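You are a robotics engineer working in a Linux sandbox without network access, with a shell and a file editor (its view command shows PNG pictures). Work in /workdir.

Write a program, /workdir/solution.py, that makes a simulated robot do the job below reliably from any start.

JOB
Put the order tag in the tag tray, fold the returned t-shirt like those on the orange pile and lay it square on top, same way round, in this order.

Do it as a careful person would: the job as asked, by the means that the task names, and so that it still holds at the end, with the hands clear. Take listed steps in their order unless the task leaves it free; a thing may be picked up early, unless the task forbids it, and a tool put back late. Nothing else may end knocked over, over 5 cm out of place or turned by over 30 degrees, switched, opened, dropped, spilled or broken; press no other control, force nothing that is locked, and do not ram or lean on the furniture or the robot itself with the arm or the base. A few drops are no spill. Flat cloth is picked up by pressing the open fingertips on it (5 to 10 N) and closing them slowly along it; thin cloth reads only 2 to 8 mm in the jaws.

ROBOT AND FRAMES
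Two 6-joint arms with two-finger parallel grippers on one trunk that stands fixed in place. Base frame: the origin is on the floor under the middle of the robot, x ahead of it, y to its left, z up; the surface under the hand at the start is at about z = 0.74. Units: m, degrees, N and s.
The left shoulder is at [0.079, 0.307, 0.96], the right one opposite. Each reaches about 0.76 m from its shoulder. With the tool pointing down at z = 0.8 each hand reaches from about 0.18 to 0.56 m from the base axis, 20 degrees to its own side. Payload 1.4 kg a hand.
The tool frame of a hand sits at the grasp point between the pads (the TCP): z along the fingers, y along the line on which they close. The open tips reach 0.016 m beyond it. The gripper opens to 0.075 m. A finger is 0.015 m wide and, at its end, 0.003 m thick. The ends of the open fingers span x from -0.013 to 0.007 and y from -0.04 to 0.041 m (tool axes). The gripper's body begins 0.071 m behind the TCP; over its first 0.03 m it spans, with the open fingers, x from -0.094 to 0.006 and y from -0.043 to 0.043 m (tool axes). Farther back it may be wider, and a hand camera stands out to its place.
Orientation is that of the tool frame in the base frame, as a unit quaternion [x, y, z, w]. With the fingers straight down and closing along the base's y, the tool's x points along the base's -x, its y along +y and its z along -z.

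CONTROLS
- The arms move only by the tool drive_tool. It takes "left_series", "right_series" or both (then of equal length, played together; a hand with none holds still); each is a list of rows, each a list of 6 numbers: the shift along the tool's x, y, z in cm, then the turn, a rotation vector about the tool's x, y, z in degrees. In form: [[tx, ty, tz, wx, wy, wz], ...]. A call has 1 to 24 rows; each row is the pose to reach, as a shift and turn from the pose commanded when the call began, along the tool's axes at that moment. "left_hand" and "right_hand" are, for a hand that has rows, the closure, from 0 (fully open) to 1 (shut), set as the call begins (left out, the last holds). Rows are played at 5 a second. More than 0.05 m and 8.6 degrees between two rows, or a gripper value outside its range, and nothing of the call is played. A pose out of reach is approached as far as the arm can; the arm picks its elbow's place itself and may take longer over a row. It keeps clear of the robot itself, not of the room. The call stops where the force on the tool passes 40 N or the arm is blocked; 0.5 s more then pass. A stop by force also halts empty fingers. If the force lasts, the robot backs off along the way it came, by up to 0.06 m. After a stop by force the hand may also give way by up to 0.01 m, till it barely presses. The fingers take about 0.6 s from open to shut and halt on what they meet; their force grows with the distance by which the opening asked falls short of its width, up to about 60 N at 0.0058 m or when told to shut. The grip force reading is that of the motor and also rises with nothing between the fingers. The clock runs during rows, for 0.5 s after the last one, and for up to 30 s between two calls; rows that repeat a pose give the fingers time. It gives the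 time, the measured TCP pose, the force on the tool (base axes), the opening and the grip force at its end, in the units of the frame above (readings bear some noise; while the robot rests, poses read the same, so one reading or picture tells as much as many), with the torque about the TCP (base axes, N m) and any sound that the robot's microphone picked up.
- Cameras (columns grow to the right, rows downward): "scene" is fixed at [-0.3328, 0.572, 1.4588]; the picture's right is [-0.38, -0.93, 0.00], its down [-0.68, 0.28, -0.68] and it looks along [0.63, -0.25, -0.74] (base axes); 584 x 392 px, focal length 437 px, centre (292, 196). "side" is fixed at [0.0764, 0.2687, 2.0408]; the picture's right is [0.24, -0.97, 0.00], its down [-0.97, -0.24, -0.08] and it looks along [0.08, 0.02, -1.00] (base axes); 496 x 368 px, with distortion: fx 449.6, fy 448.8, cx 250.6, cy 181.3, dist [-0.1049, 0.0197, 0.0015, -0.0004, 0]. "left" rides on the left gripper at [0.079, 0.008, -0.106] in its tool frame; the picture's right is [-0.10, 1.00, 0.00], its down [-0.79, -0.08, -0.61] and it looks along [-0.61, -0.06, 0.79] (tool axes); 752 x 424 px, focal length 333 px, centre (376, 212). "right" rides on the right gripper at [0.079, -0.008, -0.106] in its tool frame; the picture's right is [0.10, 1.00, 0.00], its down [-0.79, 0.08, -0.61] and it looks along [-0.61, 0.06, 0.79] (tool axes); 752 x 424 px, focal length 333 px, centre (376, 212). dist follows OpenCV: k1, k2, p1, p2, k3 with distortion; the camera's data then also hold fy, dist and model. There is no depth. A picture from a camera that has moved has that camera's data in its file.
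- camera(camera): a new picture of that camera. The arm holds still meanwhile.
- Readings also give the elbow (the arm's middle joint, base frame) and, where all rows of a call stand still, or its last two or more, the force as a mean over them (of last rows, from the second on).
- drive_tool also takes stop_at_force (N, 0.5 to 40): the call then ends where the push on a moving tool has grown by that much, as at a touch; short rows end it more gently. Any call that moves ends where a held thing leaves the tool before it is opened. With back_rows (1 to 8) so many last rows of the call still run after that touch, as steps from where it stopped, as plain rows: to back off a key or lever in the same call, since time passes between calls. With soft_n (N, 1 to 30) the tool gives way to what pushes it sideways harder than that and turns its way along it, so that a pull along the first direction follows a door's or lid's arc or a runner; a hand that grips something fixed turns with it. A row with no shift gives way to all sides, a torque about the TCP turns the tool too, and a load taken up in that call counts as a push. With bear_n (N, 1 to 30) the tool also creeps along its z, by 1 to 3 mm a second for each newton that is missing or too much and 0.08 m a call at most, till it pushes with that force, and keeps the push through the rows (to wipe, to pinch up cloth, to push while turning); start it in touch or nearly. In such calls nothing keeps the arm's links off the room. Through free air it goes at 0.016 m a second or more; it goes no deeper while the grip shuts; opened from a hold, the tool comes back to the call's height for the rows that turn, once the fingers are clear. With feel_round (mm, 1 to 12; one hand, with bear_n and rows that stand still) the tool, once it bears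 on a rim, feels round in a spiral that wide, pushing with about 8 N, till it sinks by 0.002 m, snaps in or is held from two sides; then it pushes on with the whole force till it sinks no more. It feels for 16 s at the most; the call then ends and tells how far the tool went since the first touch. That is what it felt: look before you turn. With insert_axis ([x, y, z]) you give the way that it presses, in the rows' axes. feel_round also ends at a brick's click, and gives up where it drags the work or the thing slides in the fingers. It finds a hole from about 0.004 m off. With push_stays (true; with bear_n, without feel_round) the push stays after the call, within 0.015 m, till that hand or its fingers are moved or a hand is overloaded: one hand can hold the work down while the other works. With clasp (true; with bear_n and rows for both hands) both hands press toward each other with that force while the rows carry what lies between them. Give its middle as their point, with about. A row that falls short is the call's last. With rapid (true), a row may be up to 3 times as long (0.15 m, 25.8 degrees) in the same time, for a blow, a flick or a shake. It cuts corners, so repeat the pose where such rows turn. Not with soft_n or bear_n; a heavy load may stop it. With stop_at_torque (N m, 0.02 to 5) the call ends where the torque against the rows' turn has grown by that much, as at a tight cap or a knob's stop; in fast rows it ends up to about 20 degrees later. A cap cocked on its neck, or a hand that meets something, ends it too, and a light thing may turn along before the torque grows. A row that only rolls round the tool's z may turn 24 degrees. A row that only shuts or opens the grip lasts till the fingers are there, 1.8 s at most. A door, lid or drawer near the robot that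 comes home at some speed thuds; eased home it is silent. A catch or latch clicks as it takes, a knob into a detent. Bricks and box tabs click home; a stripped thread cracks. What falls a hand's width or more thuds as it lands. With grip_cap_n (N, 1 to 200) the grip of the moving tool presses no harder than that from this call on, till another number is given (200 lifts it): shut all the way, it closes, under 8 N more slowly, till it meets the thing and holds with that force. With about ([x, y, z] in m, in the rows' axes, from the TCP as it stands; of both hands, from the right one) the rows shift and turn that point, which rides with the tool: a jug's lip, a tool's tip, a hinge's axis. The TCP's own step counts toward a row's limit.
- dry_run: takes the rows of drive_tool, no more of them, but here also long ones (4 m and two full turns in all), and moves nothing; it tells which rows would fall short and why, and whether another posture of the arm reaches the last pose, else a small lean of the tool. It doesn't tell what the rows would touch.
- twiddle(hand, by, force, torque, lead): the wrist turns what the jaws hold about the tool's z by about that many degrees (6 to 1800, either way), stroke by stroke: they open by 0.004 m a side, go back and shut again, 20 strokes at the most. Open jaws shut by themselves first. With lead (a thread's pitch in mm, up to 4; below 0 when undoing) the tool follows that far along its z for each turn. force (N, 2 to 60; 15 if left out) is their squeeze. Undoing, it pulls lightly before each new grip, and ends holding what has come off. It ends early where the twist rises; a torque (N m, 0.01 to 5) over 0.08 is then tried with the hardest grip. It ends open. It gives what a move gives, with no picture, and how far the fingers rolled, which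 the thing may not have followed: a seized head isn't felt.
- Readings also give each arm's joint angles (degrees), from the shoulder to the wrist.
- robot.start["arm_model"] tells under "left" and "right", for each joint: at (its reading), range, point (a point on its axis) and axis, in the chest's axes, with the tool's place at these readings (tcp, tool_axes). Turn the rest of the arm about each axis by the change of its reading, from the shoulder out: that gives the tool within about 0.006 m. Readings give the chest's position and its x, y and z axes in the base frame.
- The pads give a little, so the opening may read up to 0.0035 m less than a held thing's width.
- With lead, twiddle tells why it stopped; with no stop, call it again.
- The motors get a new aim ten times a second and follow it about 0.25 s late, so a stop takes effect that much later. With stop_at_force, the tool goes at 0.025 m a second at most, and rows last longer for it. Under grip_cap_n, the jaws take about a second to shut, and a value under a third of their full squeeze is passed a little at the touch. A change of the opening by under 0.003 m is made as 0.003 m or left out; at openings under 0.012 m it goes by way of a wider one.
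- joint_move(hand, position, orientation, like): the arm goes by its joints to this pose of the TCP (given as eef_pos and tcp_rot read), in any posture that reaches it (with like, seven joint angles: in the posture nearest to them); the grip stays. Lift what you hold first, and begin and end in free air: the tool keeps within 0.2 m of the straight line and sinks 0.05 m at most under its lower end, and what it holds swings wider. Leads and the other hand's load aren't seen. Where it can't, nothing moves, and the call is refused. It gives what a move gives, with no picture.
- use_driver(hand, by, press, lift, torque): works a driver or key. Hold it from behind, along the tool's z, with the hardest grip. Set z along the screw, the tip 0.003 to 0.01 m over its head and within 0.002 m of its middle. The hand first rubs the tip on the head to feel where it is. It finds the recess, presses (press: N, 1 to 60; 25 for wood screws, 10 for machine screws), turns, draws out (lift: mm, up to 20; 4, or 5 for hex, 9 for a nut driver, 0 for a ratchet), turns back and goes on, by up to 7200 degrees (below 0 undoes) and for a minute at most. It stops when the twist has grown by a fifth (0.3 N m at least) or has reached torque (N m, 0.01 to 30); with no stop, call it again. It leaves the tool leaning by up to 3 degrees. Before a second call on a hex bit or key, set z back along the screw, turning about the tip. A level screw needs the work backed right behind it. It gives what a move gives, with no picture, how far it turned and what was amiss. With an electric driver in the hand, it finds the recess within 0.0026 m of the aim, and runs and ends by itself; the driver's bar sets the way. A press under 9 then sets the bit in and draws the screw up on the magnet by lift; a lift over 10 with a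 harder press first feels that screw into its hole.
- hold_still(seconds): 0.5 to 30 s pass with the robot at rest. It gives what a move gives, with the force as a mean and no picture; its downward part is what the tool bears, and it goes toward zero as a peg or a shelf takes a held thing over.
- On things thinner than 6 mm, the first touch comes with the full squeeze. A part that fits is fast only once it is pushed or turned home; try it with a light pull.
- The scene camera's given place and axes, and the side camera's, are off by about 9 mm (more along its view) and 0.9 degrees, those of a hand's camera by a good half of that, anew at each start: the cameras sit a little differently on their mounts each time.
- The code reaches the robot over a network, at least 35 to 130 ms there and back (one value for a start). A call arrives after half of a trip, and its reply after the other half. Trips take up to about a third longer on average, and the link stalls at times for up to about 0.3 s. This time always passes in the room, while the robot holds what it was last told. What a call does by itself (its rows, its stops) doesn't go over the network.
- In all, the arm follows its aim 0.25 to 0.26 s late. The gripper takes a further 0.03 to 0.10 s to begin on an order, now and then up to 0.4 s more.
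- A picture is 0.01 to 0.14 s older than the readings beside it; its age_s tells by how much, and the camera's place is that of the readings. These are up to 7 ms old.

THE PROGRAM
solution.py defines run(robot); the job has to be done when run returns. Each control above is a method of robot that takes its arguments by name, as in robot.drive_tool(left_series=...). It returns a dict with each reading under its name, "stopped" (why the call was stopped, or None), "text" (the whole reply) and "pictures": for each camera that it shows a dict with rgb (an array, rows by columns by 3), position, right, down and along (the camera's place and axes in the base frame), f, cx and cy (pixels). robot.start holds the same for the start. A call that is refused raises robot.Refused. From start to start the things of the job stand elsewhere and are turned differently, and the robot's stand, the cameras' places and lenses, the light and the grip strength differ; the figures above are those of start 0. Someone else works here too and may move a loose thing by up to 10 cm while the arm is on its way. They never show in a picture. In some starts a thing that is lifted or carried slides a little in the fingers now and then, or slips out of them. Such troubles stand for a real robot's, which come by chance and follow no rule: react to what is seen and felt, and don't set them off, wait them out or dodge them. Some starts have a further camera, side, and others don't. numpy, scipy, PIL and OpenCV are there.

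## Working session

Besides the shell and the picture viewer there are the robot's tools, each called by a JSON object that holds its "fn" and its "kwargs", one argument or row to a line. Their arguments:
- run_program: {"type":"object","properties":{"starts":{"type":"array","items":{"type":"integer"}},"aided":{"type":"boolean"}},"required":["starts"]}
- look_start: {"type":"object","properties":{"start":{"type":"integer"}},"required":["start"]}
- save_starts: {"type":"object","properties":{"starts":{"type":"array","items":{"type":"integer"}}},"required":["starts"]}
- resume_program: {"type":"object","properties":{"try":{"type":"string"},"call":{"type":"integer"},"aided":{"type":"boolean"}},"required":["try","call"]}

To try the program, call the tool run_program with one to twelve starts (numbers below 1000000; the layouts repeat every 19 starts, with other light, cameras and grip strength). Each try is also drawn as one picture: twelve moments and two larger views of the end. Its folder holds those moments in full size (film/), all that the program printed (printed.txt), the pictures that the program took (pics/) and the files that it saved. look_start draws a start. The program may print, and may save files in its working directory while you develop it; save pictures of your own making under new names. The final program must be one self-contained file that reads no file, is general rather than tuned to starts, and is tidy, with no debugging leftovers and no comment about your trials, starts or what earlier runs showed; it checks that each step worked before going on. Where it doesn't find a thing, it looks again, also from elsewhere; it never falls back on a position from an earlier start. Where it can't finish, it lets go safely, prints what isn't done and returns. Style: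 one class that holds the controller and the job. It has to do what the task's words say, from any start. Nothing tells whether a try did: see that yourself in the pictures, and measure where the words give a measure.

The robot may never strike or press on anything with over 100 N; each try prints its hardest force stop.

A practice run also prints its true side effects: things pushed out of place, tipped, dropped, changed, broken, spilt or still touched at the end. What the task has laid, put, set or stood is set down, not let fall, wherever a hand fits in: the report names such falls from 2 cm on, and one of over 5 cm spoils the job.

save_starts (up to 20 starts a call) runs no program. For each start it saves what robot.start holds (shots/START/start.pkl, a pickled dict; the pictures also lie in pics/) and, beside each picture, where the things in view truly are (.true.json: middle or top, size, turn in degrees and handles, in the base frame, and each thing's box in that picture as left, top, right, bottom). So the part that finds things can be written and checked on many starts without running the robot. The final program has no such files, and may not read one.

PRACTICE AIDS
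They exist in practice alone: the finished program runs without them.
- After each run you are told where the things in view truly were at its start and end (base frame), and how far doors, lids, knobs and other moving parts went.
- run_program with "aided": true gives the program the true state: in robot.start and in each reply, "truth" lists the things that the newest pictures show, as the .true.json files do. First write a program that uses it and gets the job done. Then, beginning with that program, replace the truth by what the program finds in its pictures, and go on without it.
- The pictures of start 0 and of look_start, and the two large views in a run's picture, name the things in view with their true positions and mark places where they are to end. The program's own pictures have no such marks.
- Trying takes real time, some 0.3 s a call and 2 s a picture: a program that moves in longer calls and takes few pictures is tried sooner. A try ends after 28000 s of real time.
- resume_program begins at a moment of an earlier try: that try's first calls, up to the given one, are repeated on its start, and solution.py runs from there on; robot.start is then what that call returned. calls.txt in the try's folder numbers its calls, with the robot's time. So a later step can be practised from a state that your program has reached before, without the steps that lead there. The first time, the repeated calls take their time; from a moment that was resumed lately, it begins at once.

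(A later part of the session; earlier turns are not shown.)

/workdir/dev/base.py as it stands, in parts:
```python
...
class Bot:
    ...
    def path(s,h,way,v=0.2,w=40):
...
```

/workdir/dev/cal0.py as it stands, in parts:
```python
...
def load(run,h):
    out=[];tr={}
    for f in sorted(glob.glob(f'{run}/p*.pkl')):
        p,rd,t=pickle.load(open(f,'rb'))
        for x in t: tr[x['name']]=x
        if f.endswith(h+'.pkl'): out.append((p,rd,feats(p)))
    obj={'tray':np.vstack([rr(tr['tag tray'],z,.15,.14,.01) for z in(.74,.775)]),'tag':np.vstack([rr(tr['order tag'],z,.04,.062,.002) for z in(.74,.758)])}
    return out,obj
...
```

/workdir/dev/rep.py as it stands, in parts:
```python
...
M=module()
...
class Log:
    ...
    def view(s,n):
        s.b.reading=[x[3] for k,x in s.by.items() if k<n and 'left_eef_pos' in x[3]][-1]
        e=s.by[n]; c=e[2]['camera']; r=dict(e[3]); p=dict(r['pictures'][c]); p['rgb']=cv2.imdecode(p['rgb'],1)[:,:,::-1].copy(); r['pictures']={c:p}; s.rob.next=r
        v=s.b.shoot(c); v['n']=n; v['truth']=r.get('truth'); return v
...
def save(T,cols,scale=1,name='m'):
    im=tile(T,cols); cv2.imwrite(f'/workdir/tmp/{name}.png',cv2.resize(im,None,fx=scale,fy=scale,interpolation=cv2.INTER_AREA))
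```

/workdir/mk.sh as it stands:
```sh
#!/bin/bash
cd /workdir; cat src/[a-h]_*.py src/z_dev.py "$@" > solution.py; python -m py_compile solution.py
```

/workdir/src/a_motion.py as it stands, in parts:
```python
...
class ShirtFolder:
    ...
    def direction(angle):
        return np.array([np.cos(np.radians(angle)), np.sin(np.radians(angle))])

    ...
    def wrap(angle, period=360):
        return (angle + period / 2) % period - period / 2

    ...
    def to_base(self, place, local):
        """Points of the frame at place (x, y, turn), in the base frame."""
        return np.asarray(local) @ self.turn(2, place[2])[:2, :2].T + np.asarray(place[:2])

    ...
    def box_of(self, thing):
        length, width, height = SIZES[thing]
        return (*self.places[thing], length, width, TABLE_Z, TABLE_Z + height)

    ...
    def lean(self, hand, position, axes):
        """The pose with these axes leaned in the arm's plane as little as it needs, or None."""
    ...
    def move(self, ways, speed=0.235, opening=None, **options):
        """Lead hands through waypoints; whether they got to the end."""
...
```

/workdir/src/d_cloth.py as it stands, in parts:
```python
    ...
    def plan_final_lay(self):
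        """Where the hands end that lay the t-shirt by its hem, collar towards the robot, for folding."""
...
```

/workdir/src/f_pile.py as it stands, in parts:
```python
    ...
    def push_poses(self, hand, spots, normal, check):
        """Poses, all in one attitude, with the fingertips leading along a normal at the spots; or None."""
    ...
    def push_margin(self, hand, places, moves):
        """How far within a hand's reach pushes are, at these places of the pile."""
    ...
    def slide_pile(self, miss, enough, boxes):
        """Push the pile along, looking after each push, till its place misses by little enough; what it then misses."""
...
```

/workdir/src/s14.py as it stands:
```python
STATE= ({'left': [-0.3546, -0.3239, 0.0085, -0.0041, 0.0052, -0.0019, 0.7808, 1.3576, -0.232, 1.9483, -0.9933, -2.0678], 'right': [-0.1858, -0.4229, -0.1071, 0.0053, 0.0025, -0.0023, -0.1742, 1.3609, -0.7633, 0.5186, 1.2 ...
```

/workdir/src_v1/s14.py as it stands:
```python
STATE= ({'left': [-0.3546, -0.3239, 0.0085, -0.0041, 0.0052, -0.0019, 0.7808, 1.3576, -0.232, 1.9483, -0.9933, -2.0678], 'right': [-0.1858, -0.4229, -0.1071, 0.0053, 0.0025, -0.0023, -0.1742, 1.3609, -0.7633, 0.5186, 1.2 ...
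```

```bash
cd /workdir && nproc && free -g | head -2 && cat dev/fake.py dev/lay.py tmp/t4.py dev/sub.py dev/rep.py dev/seq.py dev/snap.py dev/pics.py dev/st.py; cat src/x7.py src/x6.py
```

```text
2
               total        used        free      shared  buff/cache   available
Mem:               3           0           3           0           0           3
"""kinematic stand-in for the robot, to check that the code runs"""
import sys,pickle,numpy as np,importlib.util,os,cv2
from scipy.spatial.transform import Rotation as Rot
def module():
    spec=importlib.util.spec_from_file_location('sol','/workdir/solution.py'); m=importlib.util.module_from_spec(spec); spec.loader.exec_module(m); return m
class Fake:
    class Refused(Exception): pass
    def __init__(s,start): s.start=start; s.r=dict(start); s.t=0
    def drive_tool(s,**k):
        for h in('left','right'):
            if h+'_series' in k:
                rows=np.array(k[h+'_series']); assert 1<=len(rows)<=24
                f=3 if k.get('rapid') else 1; A=np.vstack([np.zeros(6),rows])
                assert np.linalg.norm(np.diff(A[:,:3],axis=0),axis=1).max()<=5*f
                R=Rot.from_rotvec(A[:,3:],degrees=True); assert np.degrees((R[:-1].inv()*R[1:]).magnitude()).max()<=8.6*f
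                R0=Rot.from_quat(s.r[h+'_tcp_rot']); s.r[h+'_eef_pos']=np.array(s.r[h+'_eef_pos'])+R0.apply(rows[-1,:3]/100); s.r[h+'_tcp_rot']=(R0*R[-1]).as_quat(); n=len(rows)
        s.r['time_s']+=n/5+.5; s.r['stopped']=None; return dict(s.r)
    def camera(s,camera): return dict(s.r,pictures={camera:s.start['pictures'][camera]})
if __name__=='__main__':
    m=module(); os.chdir('/workdir/tmp')
    for n in sys.argv[1:]:
        m.run(Fake(pickle.load(open(f'/workdir/shots/{n}/start.pkl','rb')))); print(open('trace.txt').read())
from cal0 import *
res=0.005; box=(-0.5,1.2,-1.2,1.0)
out={}
T=[]
for s in range(19):
    st=pickle.load(open(f'shots/{s}/start.pkl','rb'))
    tr={}
    for f in glob.glob(f'shots/{s}/pics/*.true.json'):
        for t in json.load(open(f))['things']:
            if t['name'] not in tr or t.get('centre',[0,0,0])[2]>tr[t['name']].get('centre',[0,0,0])[2]: tr[t['name']]=t
    M=0
    for n,c in st['pictures'].items():
        L=labels(c['rgb']); m=cv2.morphologyEx((L==1).astype('u1'),cv2.MORPH_OPEN,np.ones((5,5)))
        M=M+ortho(c,*box,res,im=m)
    M=cv2.morphologyEx((M>0).astype('u1'),cv2.MORPH_OPEN,np.ones((5,5)))
    n,cc,stt,_=cv2.connectedComponentsWithStats(M); M=(cc==1+stt[1:,4].argmax())
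    i,j=np.nonzero(M); P=np.c_[box[1]-i*res,box[3]-j*res].astype('f4')
    best=min(np.arange(-60,60,0.5),key=lambda a:np.ptp(P@rz(np.radians(a))[:2,0]))
    Q=P@rz(np.radians(best))[:2,:2]; lo,hi=np.percentile(Q,[0.1,99.9],axis=0)
    out[s]=dict(yaw=best,lo=lo,hi=hi,tr=tr)
    pl=tr.get('folded orange t-shirt')
    print(s,best,np.round(lo,2),np.round(hi,2),'tray',tr['tag tray']['centre'][:2],'pile',pl and (pl['centre'][:2],pl['yaw']+90),'shirt',tr['returned t-shirt']['centre'][:2],'tag',tr['order tag']['centre'][:2])
    im=np.zeros(M.shape+(3,),'u1'); im[M]=(110,110,60)
    px=lambda p:(int((box[3]-p[1])/res),int((box[1]-p[0])/res))
    for k,col in(('tag tray',(255,0,0)),('folded orange t-shirt',(0,120,255)),('order tag',(0,255,255))):
        if k in tr: cv2.fillPoly(im,[np.array([px(p) for p in rect(tr[k])])],col)
    cv2.circle(im,px(tr['returned t-shirt']['centre']),18,(0,120,255),1)
    for h in BASE:
        cv2.circle(im,px(BASE[h]),int(.645/res),(255,255,255),1); cv2.circle(im,px(BASE[h]),int(.17/res),(255,255,255),1)
    cv2.putText(im,str(s),(5,20),0,.7,(0,255,255),2); T.append(im[:300,30:410])
cv2.imwrite('tmp/m.png',grid(T,5)); pickle.dump(out,open('tmp/layouts.pkl','wb'))
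import sys,time; sys.path.insert(0,'/workdir/dev')
from rep import *
L=Log('/workdir/runs/022_start14',-1); b=L.b; t=time.time()
print(len(b.push_attitudes),time.time()-t); print(b.push_reach[:19],time.time()-t); print(len(b.push_moves),time.time()-t)
m=b.push_moves; print(m[(np.abs(m[:,1]+0.0945)<1e-3)&(np.abs(m[:,3])<1e-6)&(m[:,4]>0.04)])
def sub(f,a,b,n=1):
    f='/workdir/src/'+f; s=open(f).read(); assert a in s,(f,a); open(f,'w').write(s.replace(a,b) if n==0 else s.replace(a,b,n))
"""offline access to a logged try"""
import sys; sys.path.insert(0,'/workdir/dev')
from fake import *
import glob
np.set_printoptions(precision=3,suppress=True,linewidth=200)
M=module()
def entries(d):
    out=[]
    with open(d+'/log.pkl','rb') as f:
        while True:
            try: out.append(pickle.load(f))
            except EOFError: return out
class One:
    def __init__(s,start): s.start=start
    def camera(s,camera): return s.next
class Log:
    def __init__(s,d,state=None):
        s.E=entries(d); st=dict(s.E[0][3]); st['pictures']=dict.fromkeys(s.E[0][4]); s.rob=One(st); s.b=M.ShirtFolder(s.rob)
        s.states=[(e[0],e[2],e[3]) for e in s.E if e[1]=='state']; s.shots=[e[0] for e in s.E if e[1]=='camera']; s.by={e[0]:e for e in s.E if e[1] not in('state','start','data')}
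        s.data=[(e[0],e[2],e[3]) for e in s.E if e[1]=='data']
        s.truth={}
        for e in s.by.values():
            for t in e[3].get('truth') or []:
                if not(t['name'].startswith('folded') and t['centre'][2]<0.785): s.truth.setdefault(t['name'],t)
        if state is not None: s.use(state)
    def use(s,i):
        for k,v in s.states[i][2].items():
            if k!='truth': setattr(s.b,k,v)
    def view(s,n):
        s.b.reading=[x[3] for k,x in s.by.items() if k<n and 'left_eef_pos' in x[3]][-1]
        e=s.by[n]; c=e[2]['camera']; r=dict(e[3]); p=dict(r['pictures'][c]); p['rgb']=cv2.imdecode(p['rgb'],1)[:,:,::-1].copy(); r['pictures']={c:p}; s.rob.next=r
        v=s.b.shoot(c); v['n']=n; v['truth']=r.get('truth'); return v
    def views(s,a=0,b=1e9): return [s.view(n) for n in s.shots if a<=n<=b]
PAL=np.array([[60,60,60],[130,130,60],[255,60,0],[0,110,255],[0,255,255],[200,230,255]],'u1')
def tile(T,cols):
    h=max(t.shape[0] for t in T); w=max(t.shape[1] for t in T); T=[np.pad(t,((0,h-t.shape[0]),(0,w-t.shape[1]),(0,0))) for t in T]
    while len(T)%cols: T.append(0*T[0])
    return np.vstack([np.hstack(T[i:i+cols]) for i in range(0,len(T),cols)])
def save(T,cols,scale=1,name='m'):
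    im=tile(T,cols); cv2.imwrite(f'/workdir/tmp/{name}.png',cv2.resize(im,None,fx=scale,fy=scale,interpolation=cv2.INTER_AREA))
"""seq.py run [starts]: one row per try of the charted shirt at each look"""
from rep import *
def panel(L,d,pins=(),res=0.0022,size=0.72,centre=None):
    b=L.b; c=(d['outline'].min(0)+d['outline'].max(0))/2 if centre is None else np.array(centre); G=b.grid(c-size/2,c+size/2,res)[::-1,::-1]; A=0; W=1e-6
    for n in d['views']:
        v=L.view(n); lab=b.sample(v,cv2.erode((v['labels']!=0).astype('u1')|cv2.dilate((v['labels']==3).astype('u1'),np.ones((5,5))),np.ones((3,3))),G,d.get('h',.005))
        e=b.eye(v)[0]; D=np.linalg.norm(G-e[:2],axis=2); h=e[2]-.74; w=lab*(v['focal'][0]*h/(D*D+h*h)/1000)**6*(h*h/(D*D+h*h))**2
        A=A+w[...,None]*b.sample(v,v['rgb'],G,d.get('h',.005))[:,:,::-1]; W=W+w
    im=A/W[...,None]; im=np.ascontiguousarray(np.clip(im*190/np.percentile(im[...,2],97),0,255).astype('u1'))
    px=lambda p:(int((c[1]+size/2-p[1])/res),int((c[0]+size/2-p[0])/res))
    for k,col in(('outline',(255,255,255)),('model',(0,255,0))):
        if d.get(k) is not None and (k!='outline' or OUT): cv2.polylines(im,[np.array([px(p) for p in d[k]])],True,col,1)
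    t=d['truth']
    if t:
        for k,p in enumerate(t['own_corners']+[t['neck']]): cv2.circle(im,px(p),2,(255,0,255),-1); cv2.putText(im,'0123n'[k],px(p),0,.5,(0,255,255))
    for h,p in pins: cv2.drawMarker(im,px(p),(255,0,0) if h=='left' else (0,0,255),1,10,2)
    cv2.putText(im,f"{L.name} #{d['views'][-1]} {t.get('lies_open','')} {np.round(c,2)} {d.get('tag','')}",(2,12),0,.42,(255,255,255)); return im
OUT=os.environ.get('OUT')
def panels(d,**k):
    L=Log(d,-1); L.name=d.split('start')[-1]; T=[]
    for i,(n,tag,x) in enumerate(L.data):
        if tag!='shirt': continue
        pins=[]
        for m,t,y in L.data[i+1:]:
            if t=='shirt': break
            if t=='pinch': pins+=list(y.items())
        T.append(lambda x=x,pins=pins:panel(L,x,pins,**k))
    return T
if __name__=='__main__':
    ds=[f'/workdir/runs/{sys.argv[1]}_start{s}' for s in sys.argv[2].split(',')] if len(sys.argv)>2 and sys.argv[2]!='-' else sorted(glob.glob(f'/workdir/runs/{sys.argv[1]}_start*'))
    sl=eval('slice(%s)'%sys.argv[3]) if len(sys.argv)>3 else slice(None)
    res=float(sys.argv[4]) if len(sys.argv)>4 else 0.0022; size=float(sys.argv[5]) if len(sys.argv)>5 else 0.7
    R=[[f() for f in panels(d,res=res,size=size)[sl]] for d in ds]; R=[r for r in R if r]; cols=int(1920/R[0][0].shape[1]); n=max(map(len,R))
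    n=min(cols,n) if n*2>cols else n
    T=[t for r in R for t in r+[0*r[0]]*(-len(r)%n)]; save(T,min(len(T),cols//n*n))
from rep import *
from seq import panels
d='/workdir/runs/'+sys.argv[1]; L=Log(d,-1); N=[n for _,t,x in L.data if t=='snap' for n in x]
T=[cv2.putText(np.ascontiguousarray(L.view(n)['rgb'][:,:,::-1]),str(n),(5,20),0,.7,(0,255,255),2) for n in N]
T=[cv2.resize(t,None,fx=360/t.shape[0],fy=360/t.shape[0],interpolation=cv2.INTER_AREA) for t in T]
sz=float(sys.argv[2]) if len(sys.argv)>2 else 0.36; save([f() for f in panels(d,res=sz/360,size=sz)]+T,3)
"""pics.py RUN_startN n1,n2,... [cols] [scale]: logged pictures at or after these calls"""
from rep import *
L=Log('/workdir/runs/'+sys.argv[1],-1); N=[min(k for k in L.shots if k>=int(n)) for n in sys.argv[2].split(',')]
T=[cv2.putText(np.ascontiguousarray(L.view(n)['rgb'][:,:,::-1]),str(n),(5,20),0,.7,(0,255,255),2) for n in N]
save(T,int(sys.argv[3]) if len(sys.argv)>3 else 2,float(sys.argv[4]) if len(sys.argv)>4 else 1)
from rep import *
b=Log('/workdir/runs/'+sys.argv[1],-1).b; r=lambda d:{k:np.round(v,4).tolist() for k,v in d.items()}
print('STATE=',(r(b.errors),r(b.places),np.round(b.table,4).tolist()))
def main(s):
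    restore(s,*STATE); sh=s.watch(np.array([0.4,-0.08])); hem=s.find_hem(sh)
    s.pinch(s.pair_grasp(*hem),sh); w=s.lift_and_stretch(sh['middle']); mid=s.lay_out(w,s.plan_final_lay(),-0.42)
    sh=s.watch(mid); p=s.match(sh,SHIRT); s.say(p,s.lies_flat(sh)); s.state('flat')
    sh=s.fold_sides(sh,p); p=s.match(sh,STRIP,p[2]+np.arange(-12,13,4)); s.say(p); s.state('strip')
    s.say(s.fold_half(sh,p)); sh=s.watch(s.to_base(p,(0.32,0)),0.012); s.state('packet')
def tp(s):
    T=sorted([t for t in s.last if t['name'].startswith('folded')],key=lambda t:-t['centre'][2]); return [(*t['centre'][:2],t['yaw']+90) for t in T]
def look(s):
    pl=s.places['pile']; h=s.nearer_hand(pl); V=[]
    for swing in(-10,10):
        V.append(s.peek(h,s.lookout(h,pl,swing,0.14,0.3,-2*swing)))
    s.last=s.lastreply.get('truth') or []
    s.locate(V,'pile'); s.say('pile',s.places['pile'],np.array(tp(s)).round(3).tolist()); s.data('pile',(s.places['pile'],tp(s),[v['n'] for v in V]))
def main(s):
    V=s.survey(); s.state('survey'); sh=s.chart(V); s.say(s.table,s.places['tray'],sh['middle']); look(s); home=s.places['pile']
    d=np.sign(s.to_local(home,(0.45,0))[1]); 
    for side,off,al,l in((-d,0,0,0.09),(d,0.04,0,0.05),(d,-0.06,0,0.06),(-d,0.0,20,0.02)):
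        pl=s.places['pile']; c=s.to_base(pl,(off,side*0.094)); way=pl[2]-side*90+al; u=s.direction(way); h=s.nearer_hand(c)
        P=[s.push_stance(h,c+x*u,way) for x in(-0.035,l)]
        if not all(P): s.say('unreachable'); continue
        B=s.lean(h,P[0][0]+0.07*UP,P[0][1]); s.travel(h,B,0.13,0.0); s.move({h:[(P[0][0]+0.012*UP,P[0][1])]},0.15); s.move({h:[s.correct(h,P[0])]},0.08)
        E=s.correct(h,P[1]); s.move({h:[E]},0.08); tip=s.actual(h)[0]+FINGER_TIP*s.actual(h)[1][:,2]
        s.say('push',h,side,off,al,l,'miss',(s.actual(h)[0]-P[1][0])*1000,'z',P[1][1][:,2]); s.data('push',(pl,c,way,l,tip))
        s.move({h:[(E[0]-0.025*np.r_[u,0]+0.01*UP,E[1])]},0.15)
        s.places['pile']=np.r_[pl[:2]+l*u,pl[2]]; look(s)
```

View /workdir/start0/pics/000_scene.png

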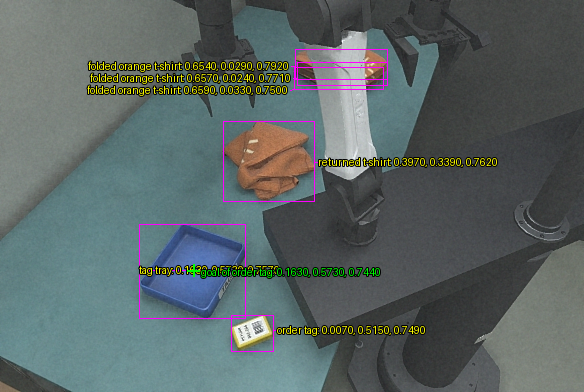

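```bash
cd /workdir && ./mk.sh src/s14.py src/x7.py && cat > tmp/t5.py <<'E'
import sys,time; sys.path.insert(0,'/workdir/dev')
from rep import *
LY=pickle.load(open('/workdir/tmp/layouts.pkl','rb'))
PILE={0:(0.654,0.029,21),1:(0.177,-0.623,-12),2:(0.542,-0.374,22),3:(0.542,-0.622,-25),4:(0.552,-0.478,-18),5:(0.497,-0.552,-16),6:(0.092,-0.699,-58),7:(0.661,0.065,77),8:(0.457,-0.297,-30),9:(0.526,-0.443,24),10:(0.549,-0.314,27),11:(0.512,-0.617,-28),12:(0.559,-0.476,-29),13:(0.595,-0.529,0),14:(0.431,-0.463,24),15:(0.409,-0.625,-25),16:(0.461,-0.491,21),17:(0.509,-0.346,-21),18:(0.58,-0.548,26)}
b=Log('/workdir/runs/022_start14',-1).b
def setup(n):
    l=LY[n]; lo,hi=np.array(l['lo']),np.array(l['hi']); yaw=l['yaw']
    if hi[0]-lo[0]<0.69: hi[0]=lo[0]+0.7
    b.table=np.r_[b.to_base((0,0,yaw),(lo+hi)/2),yaw,hi-lo]; t=l['tr']['tag tray']
    b.places={'tray':np.r_[t['centre'][:2],t['yaw']],'pile':np.array(PILE[n],float)}
    return l
if __name__=='__main__':
  rng=np.random.default_rng(0)
  for n in map(int,sys.argv[1:]):
    setup(n); t=time.time(); end=b.plan_final_lay(); pk=b.to_base(end,(-0.30,0)); home=b.places['pile'].copy()
    def push(move):
        place=b.places['pile']; contact,normal=b.to_base(place,move[:2]),place[2]+move[2]
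        stroke,back=b.to_base((0,0,place[2]),move[3:5]),-0.03*b.direction(normal)
        for hand in sorted(M.HANDS,key=lambda h:-b.push_margin(h,place,move)):
            poses=b.push_poses(hand,[contact+back,contact,contact+1.1*stroke],normal,b.reaches)
            if poses and b.lean(hand,poses[0][0]+0.09*M.UP,poses[0][1]):
                b.places['pile']=np.r_[b.to_base(place,move[5:7]*rng.uniform(.8,1.05)+rng.normal(0,.003,2)),place[2]+move[7]*rng.uniform(.9,1.5)+rng.normal(0,3)]; cnt.append(hand[0]); return True
        cnt.append('x'); return False
    b.push_pile=push; b.track_pile=lambda *a:None
    cnt=[]; m=b.slide_pile(b.beyond_both_hands,0.004,[b.box_of('tray'),(*pk,end[2],0.22,0.19)])
    print(n,'end',end,'in',''.join(cnt),round(m,3),b.places['pile'],round(time.time()-t)); cnt=[]
    miss=lambda p:np.linalg.norm(p[:,:2]-home[:2],axis=1)+0.0015*np.abs(b.wrap(p[:,2]-home[2]))
    m=b.slide_pile(miss,0.02,[b.box_of('tray')]); print('    back',''.join(cnt),round(m,3),b.places['pile']-home,round(time.time()-t),flush=True)
E
export OMP_NUM_THREADS=1; (timeout 550 python tmp/t5.py 2 3 4 5 8 9 10 11 12 > tmp/o1.txt 2>&1 &) ; timeout 550 python tmp/t5.py 13 14 15 16 17 18 0 7 1 6 > tmp/o2.txt 2>&1; sleep 5; cat tmp/o1.txt tmp/o2.txt
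```

```text
2 end [ 0.59 -0.05  0.  ] in rxxxrr 0.004 [ 0.528 -0.254 11.643] 2
    back rrr 0.007 [0.003 0.003 1.957] 2
3 end [ 0.62 -0.1  45.  ] in xrxxrxxxrxrrxxrxrrxrxrrrrxrrxxx 0.138 [  0.731  -0.057 -12.741] 15
    back l 0.593 [ 0.214  0.552 -0.852] 16
4 end [ 0.63 -0.02  5.  ] in xrrxxxrrxrr 0.0 [ 0.569 -0.202 23.838] 2
    back rrrxxrxrrr 0.005 [ 0.001 -0.003  1.056] 3
5 end [ 0.64 -0.04 10.  ] in xxrxxrrxxxxrxrrr 0.0 [ 0.533 -0.268 26.936] 2
    back rxrrrrr 0.018 [-0.01  -0.007 -4.102] 3
8 end [0.61 0.02 0.  ] in r 0.0 [ 0.458 -0.244  1.161] 1
    back lxrrrrr 0.014 [ 0.004  0.006 -4.605] 2
9 end [ 0.64 -0.02  0.  ] in rrrrrr 0.0 [ 0.617 -0.162 46.111] 2
    back rxxrxxrxrxxrxrxxrxrxrxrxrxrxrrxrxxrxxxrrxxxxrxxrrxrr 0.015 [ 0.001 -0.009  3.774] 16
10 end [0.64 0.   0.  ] in rxxr 0.0 [ 0.544 -0.207 21.591] 1
    back xrxxxxrxxrrrrrr 0.018 [-0.005 -0.011  3.955] 2
11 end [ 0.6 -0.1 35. ] in xxrxxrxxxrrxrxxxxxrxxrxrxxrrxxxrrxxrxxr 0.0 [ 0.615 -0.129 21.247] 5
    back xxlxrxrxxxrxxrxxrxrxxxrxrxxrrrrr 0.012 [-0.003 -0.001  5.938] 10
12 end [ 0.62 -0.02  0.  ] in xrxxrrxrrxxxxrr 0.0 [ 0.525 -0.246 15.737] 2
    back rrrrr 0.016 [-0.005  0.008 -4.689] 3
13 end [ 0.62 -0.02  0.  ] in rrxxrxrrrrrxrxrr 0.145 [ 0.784 -0.187 54.215] 8
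    back  0.472 [ 0.189  0.342 54.215] 8
14 end [ 0.63 -0.02  5.  ] in rxxrxxrrr 0.005 [ 0.557 -0.215 51.561] 1
    back llrxrrrrrr 0.012 [0.001 0.002 6.783] 5
15 end [ 0.59 -0.07  5.  ] in xxxrrxrxrrr 0.001 [ 0.439 -0.312  2.11 ] 2
    back rrrrr 0.047 [-0.001  0.045  1.416] 6
16 end [ 0.6  -0.03  0.  ] in rrrrrr 0.0 [ 0.561 -0.21  43.666] 2
    back rxxxxrxrxxrxxrxxrrxxrxxrxrrrrr 0.011 [-0.005  0.003  3.061] 7
17 end [ 0.59 -0.04  0.  ] in rxr 0.0 [ 0.5   -0.274 11.117] 1
    back rrr 0.008 [-0.001  0.005 -2.346] 1
18 end [ 0.64 -0.04 10.  ] in rxxxxxrxrxrxrxxrxxxxrxrr 0.059 [ 0.687 -0.13  64.246] 11
    back rrrxrxrxrrrxr 0.251 [0.201 0.142 3.108] 16
0 end [  0.53   0.13 -45.  ] in rxrxl 0.003 [ 0.63   0.059 -8.266] 1
    back rll 0.004 [0.001 0.    2.082] 1
7 end [  0.53   0.18 -45.  ] in xxlxxrxrxxxxlxxxrxxrxllxllr 0.0 [ 0.579 -0.009 29.375] 5
    back lrrrr 0.018 [-0.001 -0.013 -3.375] 6
1 end [ 0.53 -0.22 45.  ] in rr 0.11 [  0.051  -0.558 -11.65 ] 2
    back rrrrrr 0.007 [ 0.003 -0.007 -0.131] 4
6 end [ 0.48 -0.26 45.  ] in rrrrrrr 0.19 [  0.056  -0.644 -17.353] 7
    back rrr 0.012 [ 0.003 -0.003 -5.855] 8
```

```bash
cd /workdir && ls runs | tr '\n' ' '; echo; ls src_v1 dev; ls runs/022_start14; ls *.md notes* 2>/dev/null
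```

```text
002_start4 003_start10 003_start16 003_start4 004_start16 005_start16 006_start16 007_start16 008_start16 009_start16 010_start16 011_start16 012_start0 012_start1 012_start10 012_start11 012_start14 012_start16 012_start2 012_start3 012_start5 012_start6 012_start7 012_start8 013_start1 013_start14 013_start16 013_start2 013_start3 013_start5 013_start7 013_start8 014_start14 015_start14 016_start14 017_start14 018_start14 019_start14 020_start12 020_start13 020_start15 020_start17 020_start18 020_start3 020_start4 020_start9 021_start14 022_start14 023_start14 024_start14 
dev:
base.py
cal0.py
cal1.py
e1.py
e2.py
e3.py
e4.py
fake.py
kin.py
last.sh
lay.py
mont.py
pics.py
rep.py
seq.py
snap.py
st.py
sub.py
tools.py
top.py

src_v1:
a_motion.py
b_seeing.py
c_tag.py
d_cloth.py
e_fold.py
f_pile.py
s14.py
x1.py
x2.py
x3.py
x4.py
x5.py
x6.py
z_dev.py
calls.txt
film
film.png
log.pkl
pics
printed.txt
solution.py
trace.txt
```

```bash
cd /workdir && for r in 014 015 016 017 018 019; do for d in runs/${r}_*; do echo "== $d"; tail -n 6 $d/trace.txt | cut -c1-200; done; done | head -120
```

```text
== runs/014_start14
  File "solution.py", line 217, in balls
    elbow, forearm, _ = self.chain(hand, self.joints_for(hand, *pose))
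                                         ~~~~~~~~~~~~~~~^^^^^^^^^^^^^
TypeError: Value after * must be an iterable, not NoneType

[100] t=387/205 end
== runs/015_start14
[97] t=361/258 pinch right [ 0.511 -0.205] miss [-1. -0. -3.] tilt 0 w 0.003 F [3.7, 1.1, 8.8]
[114] t=386/303 shirt area 0.066 open 0.45
[119] t=395/319 pinch right [ 0.237 -0.037] miss [ 2. -5.  3.] tilt 12 w 0.003 F [0.8, 2.7, 6.8]
[136] t=418/357 shirt area 0.035 open 0.24
[141] t=430/391 pinch right [ 0.398 -0.059] miss [ 9.  0. -3.] tilt 0 w 0.003 F [0.0, 0.1, 6.9]
[157] t=455/470 end
== runs/016_start14
[61] t=335/155 shirt area 0.103 open 0.69
[66] t=342/167 pinch right [ 0.283 -0.227] miss [-2.  3.  1.] tilt 0 w 0.003 F [1.3, 0.5, 8.2]
[83] t=367/209 shirt area 0.094 open 0.62
[88] t=378/232 pinch right [ 0.508 -0.286] miss [ 0. -1. -5.] tilt 0 w 0.003 F [1.7, 0.1, 7.0]
[105] t=399/263 shirt area 0.08 open 0.54
[105] t=399/263 end
== runs/017_start14
[5] t=407/15 pinch right [ 0.259 -0.088] miss [ 4. -1.  1.] tilt 0 w 0.003 F [0.3, 0.1, 7.3]
[22] t=430/64 shirt area 0.043 open 0.29
[28] t=441/89 pinch right [ 0.415 -0.092] miss [ 6.  0. -1.] tilt 0 w 0.003 F [0.7, 2.8, 7.2]
[47] t=467/192 end
== runs/018_start14
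[29] t=458/147 pinch right [ 0.447 -0.185] miss [5. 5. 0.] tilt 0 w 0.008 F [1.7, 1.0, 6.1]
[29] t=458/147 [ 0.447 -0.185] [ 0.357 -0.571]
[29] t=458/147 [(array([ 0.44714799, -0.20536121]), 0.03), (array([ 0.49697101, -0.28255387]), 0.035), (array([ 0.49759719, -0.31754894]), 0.085), (array([ 0.463693  , -0.37879032]), 0.09)]
[44] t=474/213 {'name': 'folded orange t-shirt', 'centre': [0.419, -0.488, 0.792], 'size': [0.189, 0.229, 0.021], 'yaw': -67.0, 'tilt': 0, 'foot_top_z': [0.782, 0.802]}
[46] t=484/250 [2.0, -0.6, 0.1] [ 0.001 -0.005 -0.001]
[49] t=487/253 end
== runs/019_start14
[18] t=472/43 pinch right [ 0.435 -0.181] miss [10.  5.  4.] tilt 24 w 0.006 F [0.7, 0.9, 6.2]
[38] t=508/183 shirt area 0.046 open 0.31
[44] t=520/209 pinch left [0.555 0.036] miss [ 2. -4.  1.] tilt 24 w 0.003 F [-5.9, 2.9, 5.4]
[44] t=520/209 pinch right [ 0.553 -0.139] miss [-4. -1.  2.] tilt 16 w 0.005 F [-5.0, -1.3, 7.8]
[64] t=549/300 shirt area 0.055 open 0.38
[64] t=549/300 end
```

```bash
cd /workdir && sed -n '/^def main/,$p' runs/018_start14/solution.py | tail -40; echo ======; sed -n '/^def main/,$p' runs/019_start14/solution.py | tail -40; cat runs/018_start14/trace.txt | cut -c1-220; ls runs/018_start14/film
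```

```text
def main(s):
    restore(s,*STATE); mid=np.array([0.44,-0.09]); p=(0.208,-0.088,0.0); pile=s.places['pile']
    s.fold_over(half(s),wipe=0.02)
    sh,_=look(s,mid,'packet'); s.state('packet')
    t=min(s.tips(sh),key=lambda t:t['at'][0]+t['at'][1]); h='right'
    a=t['at']+0.012*t['inward']; P=s.pinch_stance(h,a,s.bearing(t['inward'])+90)
    if s.pinch({h:P},0.05):
        end=s.to_base(pile,(-0.095,-0.08)); d=s.direction(pile[2]+40); s.say(a,end)
        path=[(a+[0.0,-0.02],0.03),(end+0.33*d+[-0.02,0],0.035),(end+0.29*d,0.085),(end+0.22*d,0.09)]; s.say(path)
        s.move({h:[s.lean(h,s.point(*q),P[1]) for q in path]},0.08); snap(s,h,'side')
        s.move({h:[s.lean(h,s.point(end+0.11*d,0.088),P[1])]},0.08); snap(s,h)
        s.move({h:[s.lean(h,s.point(end,0.085),P[1])]},0.08); snap(s,h)
    s.let_go([h],0.03)
    s.data('snap',[s.peek(h,s.lookout(h,pile,0,0.1,0.3))['n'],s.peek(h,s.lookout(h,pile,15,0.25,0.2))['n']]); s.rest([h]); snap(s,'side')
    s.say(s.truth['folded orange t-shirt'])
    s.places.pop('pile'); Q=lambda v,z:s.stance(h,s.point(s.to_base(pile,(0,v)),z))
    s.travel(h,Q(-0.15,0.021),0.15,0.0,0.2)
    s.move({h:[Q(-0.03,0.021)]},0.05,stop_at_force=15); s.say(s.reading['right_wrist_force'],s.actual(h)[0]-s.aimed(h)[0])
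    s.move({h:[Q(-0.15,0.05)]}); s.data('snap',[s.peek(h,s.lookout(h,pile,0,0.1,0.3))['n']])
======
def main(s):
    restore(s,*STATE); mid=np.array([0.53,-0.09])
    sh,_=look(s,mid,'packet')
    for inward,end,out,guess in((1,np.array([0.53,-0.05]),-1,[(0.45,0.0),(0.43,-0.18)]),(-1,np.array([0.33,-0.05]),1,[(0.54,0.04),(0.54,-0.14)])):
        T=s.tips(sh); A={}
        for h,g,k in zip(HANDS,guess,(-1,1)):
            t=min(T,key=lambda t:np.linalg.norm(t['at']-g)); a,n=s.edge_near(sh,t['at']+[0,k*0.018]); A[h]=a+[0.005*inward,0]
        F,up,down=plan(s,A,inward,end,out)
        if s.pinch(F,0.05):
            s.move(up,0.12); s.call('hold_still',seconds=1); snap(s,'scene','left')
            s.move(down,0.1)
        s.let_go(HANDS,0.035); sh,_=look(s,end+[0.1*out,0],'flipped')
[7] t=423/64 pinch left [ 0.266 -0.005] miss [-0. -2.  8.] tilt 32 w 0.005 F [0.3, 3.0, 6.4]
[7] t=423/64 pinch right [ 0.258 -0.163] miss [ 5. -1.  5.] tilt 0 w 0.004 F [0.7, 0.3, 7.3]
[24] t=446/111 shirt area 0.04 open 0.27
[29] t=458/147 pinch right [ 0.447 -0.185] miss [5. 5. 0.] tilt 0 w 0.008 F [1.7, 1.0, 6.1]
[29] t=458/147 [ 0.447 -0.185] [ 0.357 -0.571]
[29] t=458/147 [(array([ 0.44714799, -0.20536121]), 0.03), (array([ 0.49697101, -0.28255387]), 0.035), (array([ 0.49759719, -0.31754894]), 0.085), (array([ 0.463693  , -0.37879032]), 0.09)]
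[44] t=474/213 {'name': 'folded orange t-shirt', 'centre': [0.419, -0.488, 0.792], 'size': [0.189, 0.229, 0.021], 'yaw': -67.0, 'tilt': 0, 'foot_top_z': [0.782, 0.802]}
[46] t=484/250 [2.0, -0.6, 0.1] [ 0.001 -0.005 -0.001]
[49] t=487/253 end
00_399s.png
01_399s.png
02_423s.png
03_423s.png
04_446s.png
05_446s.png
06_446s.png
07_446s.png
08_471s.png
09_471s.png
10_487s.png
11_487s.png
```

View /workdir/runs/018_start14/film.png

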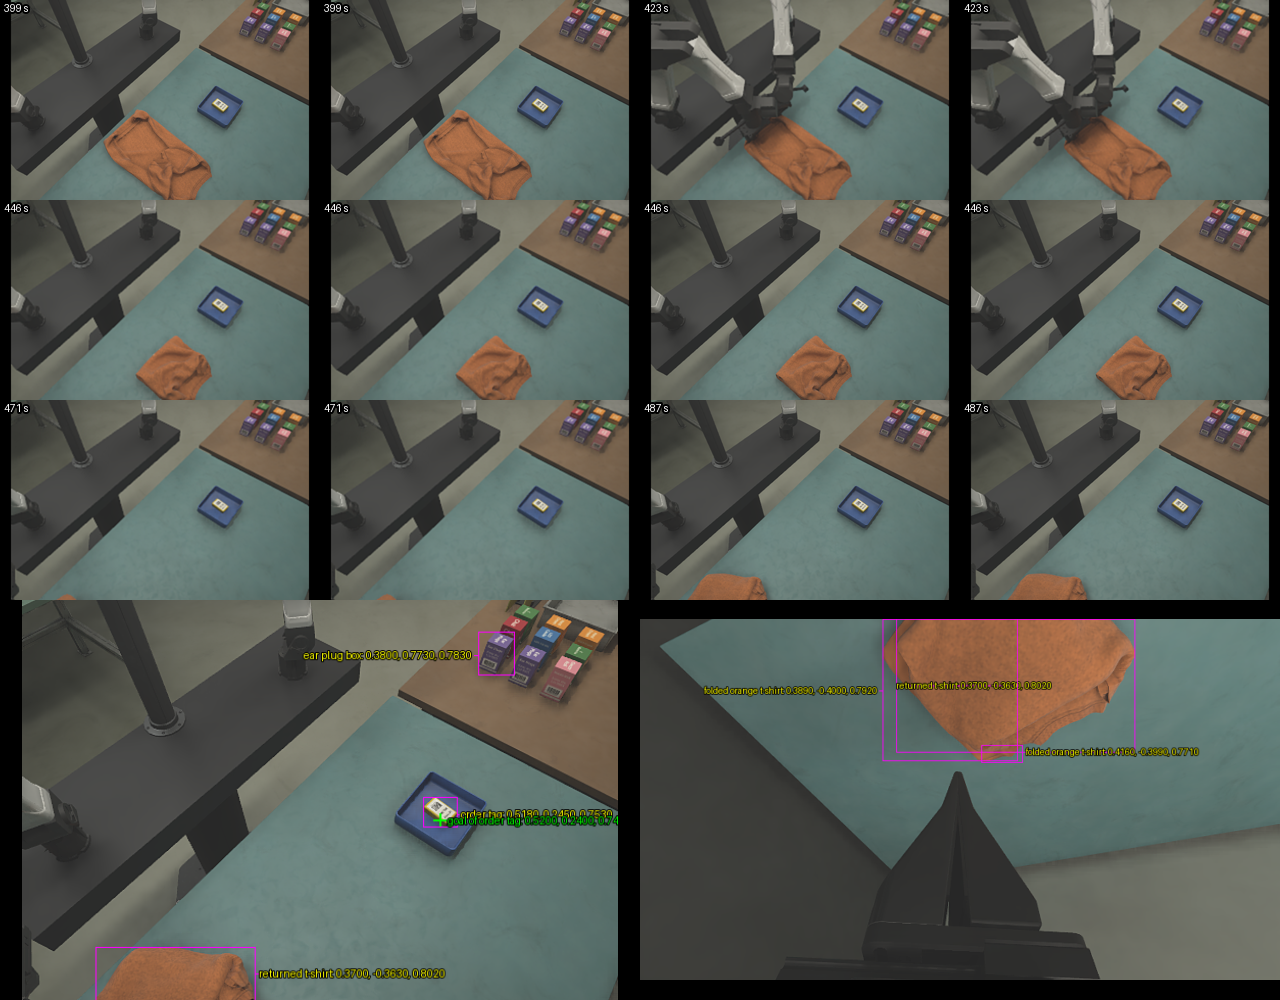

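```bash
cd /workdir && sed -n '/^def main/,$p' runs/015_start14/solution.py | tail -30; echo ======; sed -n '/^def main/,$p' runs/017_start14/solution.py | tail -30; cd dev; export OMP_NUM_THREADS=1; python - <<'E'
from rep import *
T=[]
for r,a in(('015',136),('017',22)):
    L=Log(f'/workdir/runs/{r}_start14',-1); N=[n for n in L.shots if n>=a-4]; print(r,[(n,L.by[n][2]['camera']) for n in N])
    for n in N:
        t=np.ascontiguousarray(L.view(n)['rgb'][:,:,::-1]); t=cv2.resize(t,(400,250),interpolation=cv2.INTER_AREA); T.append(cv2.putText(t,f'{r} {n}',(5,20),0,.6,(0,255,255),2))
save(T,5)
E
```

```text
    E=sorted([s.edge_near(sh,s.to_base(p,(0,v))) for v in(0.13,-0.13)],key=lambda e:-e[0][1])
    P={h:s.pinch_stance(h,a+0.008*n,s.bearing(n)) for h,(a,n) in zip(HANDS,E)}
    mid=s.spread(P,sh,0.425,0.42)
    sh,p=look(s,mid,'laid',SHIRT); s.say('place',p); mid=sh['middle']; s.state('laid')
    def way(hand,side,u,v,rest):
        a,n=s.edge_near(sh,s.to_base(p,(u,side*v))); a=a+0.016*n; v0=abs(s.to_local(p,a)[1])
        g=s.to_base(p,(u,side*(2*FOLD_AT-(v-0.016-0.0175)+0.004)))
        return s.fold_poses(hand,a,g,p[2],rest)
    s.fold_over({'left':way('left',1,0.025,0.157,0.012)}); sh,_=look(s,mid,'hem')
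    s.fold_over({'left':way('left',1,0.30,0.22,0.012)}); sh,_=look(s,mid,'sleeve')
    W={'left':way('left',-1,0.025,0.157,0.012),'right':way('right',-1,0.30,0.22,0.02)}
    gap=min(s.arms_gap({h:W[h][i] for h in W}) for i in range(7)); s.say('gap',gap)
    if gap>0.01: s.fold_over(W)
    else:
        s.fold_over({'right':way('right',-1,0.025,0.157,0.012)}); s.fold_over({'right':W['right']})
    sh,p=look(s,mid,'strip',STRIP,p[2]); s.state('strip')
    a,n=s.edge_near(sh,s.to_base(p,(0,0)))
    s.fold_over({'right':s.fold_poses('right',a+0.016*n,s.to_base(p,(0.374,0)),p[2]+90,0.025)})
    sh,p=look(s,mid,'packet',PACKET,p[2]); s.state('packet')
    a,n=s.edge_near(sh,s.to_base(p,(0.21,0))); h='right'; P=s.pinch_stance(h,a+0.005*n,p[2]+90); pile=s.places['pile']
    if s.pinch({h:P},0.05):
        ah=s.direction(p[2]); A=P[1]
        s.move({h:[s.lean(h,s.point(a+x*ah,z),A) for x,z in((0.005,0.04),(0.05,0.13),(0.15,0.22),(0.17,0.34))]},0.15)
        s.shoot('scene'); s.peek('left',s.raised('left',-40,0.2,0.3,0,25))
        B=s.turn(2,pile[2]+180-p[2])@A; end=s.to_base(pile,(-0.09,0)); bh=s.direction(pile[2])
        way=[s.lean(h,s.point(end+x*bh,z+0.065),B) for x,z in [(0.22,0.27)]+s.descent(0.22,0.205)]
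        s.move({h:s.way_over(h,way[0],0.33)},0.12); s.shoot('scene'); s.call('hold_still',seconds=1)
        s.move({h:way[1:]},0.1); s.shoot('scene')
    s.let_go([h],0.03)
    s.peek(h,s.lookout(h,pile,0,0.1,0.3)); s.peek(h,s.lookout(h,pile,15,0.25,0.2)); s.shoot('scene')
======
def main(s):
    restore(s,*STATE); mid=np.array([0.44,-0.09]); p=(0.208,-0.092,0.0)
    a=np.array([0.243,-0.088]); n=np.array([1.,0])
    W=s.fold_poses('right',a+0.016*n,s.to_base(p,(0.345,0)),p[2]+90,0.025)
    s.fold_over({'right':W})
    sh,_=look(s,mid,'packet'); s.state('packet')
    a,n=s.edge_near(sh,s.to_base(p,(0.19,0))); h='right'; P=s.pinch_stance(h,a+0.005*n,p[2]+90); pile=s.places['pile']
    s.travel('left',s.raised('left',-25,0.2,0.12,-40,25))
    if s.pinch({h:P},0.05):
        snap(s,'left')
        ah=s.direction(p[2]); A=P[1]
        s.move({h:[s.lean(h,s.point(a+x*ah,z),A) for x,z in((0.005,0.04),(0.05,0.13))]},0.12); snap(s,'left')
        s.move({h:[s.lean(h,s.point(a+x*ah,z),A) for x,z in((0.15,0.22),(0.17,0.34))]},0.12)
        s.travel('left',s.raised('left',-40,0.25,0.25,0,45)); snap(s,'left','scene')
        B=s.turn(2,pile[2]+180-p[2])@A; end=s.to_base(pile,(-0.09,0)); bh=s.direction(pile[2])
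        way=[s.lean(h,s.point(end+x*bh,z+0.065),B) for x,z in [(0.22,0.27)]+s.descent(0.22,0.205)]
        s.move({h:s.way_over(h,way[0],0.33)},0.12); s.call('hold_still',seconds=1); snap(s,'left','scene')
        s.move({h:way[1:]},0.1); snap(s,h)
    s.let_go([h],0.03)
    s.data('snap',[s.peek(h,s.lookout(h,pile,0,0.1,0.3))['n'],s.peek(h,s.lookout(h,pile,15,0.25,0.2))['n']])
015 [(133, 'right'), (135, 'scene'), (136, 'side'), (143, 'scene'), (145, 'left'), (147, 'scene'), (150, 'scene'), (154, 'right'), (156, 'right'), (157, 'scene')]
017 [(19, 'right'), (21, 'scene'), (22, 'side'), (29, 'left'), (31, 'left'), (34, 'left'), (35, 'scene'), (38, 'left'), (39, 'scene'), (41, 'right'), (45, 'right'), (47, 'right')]
```

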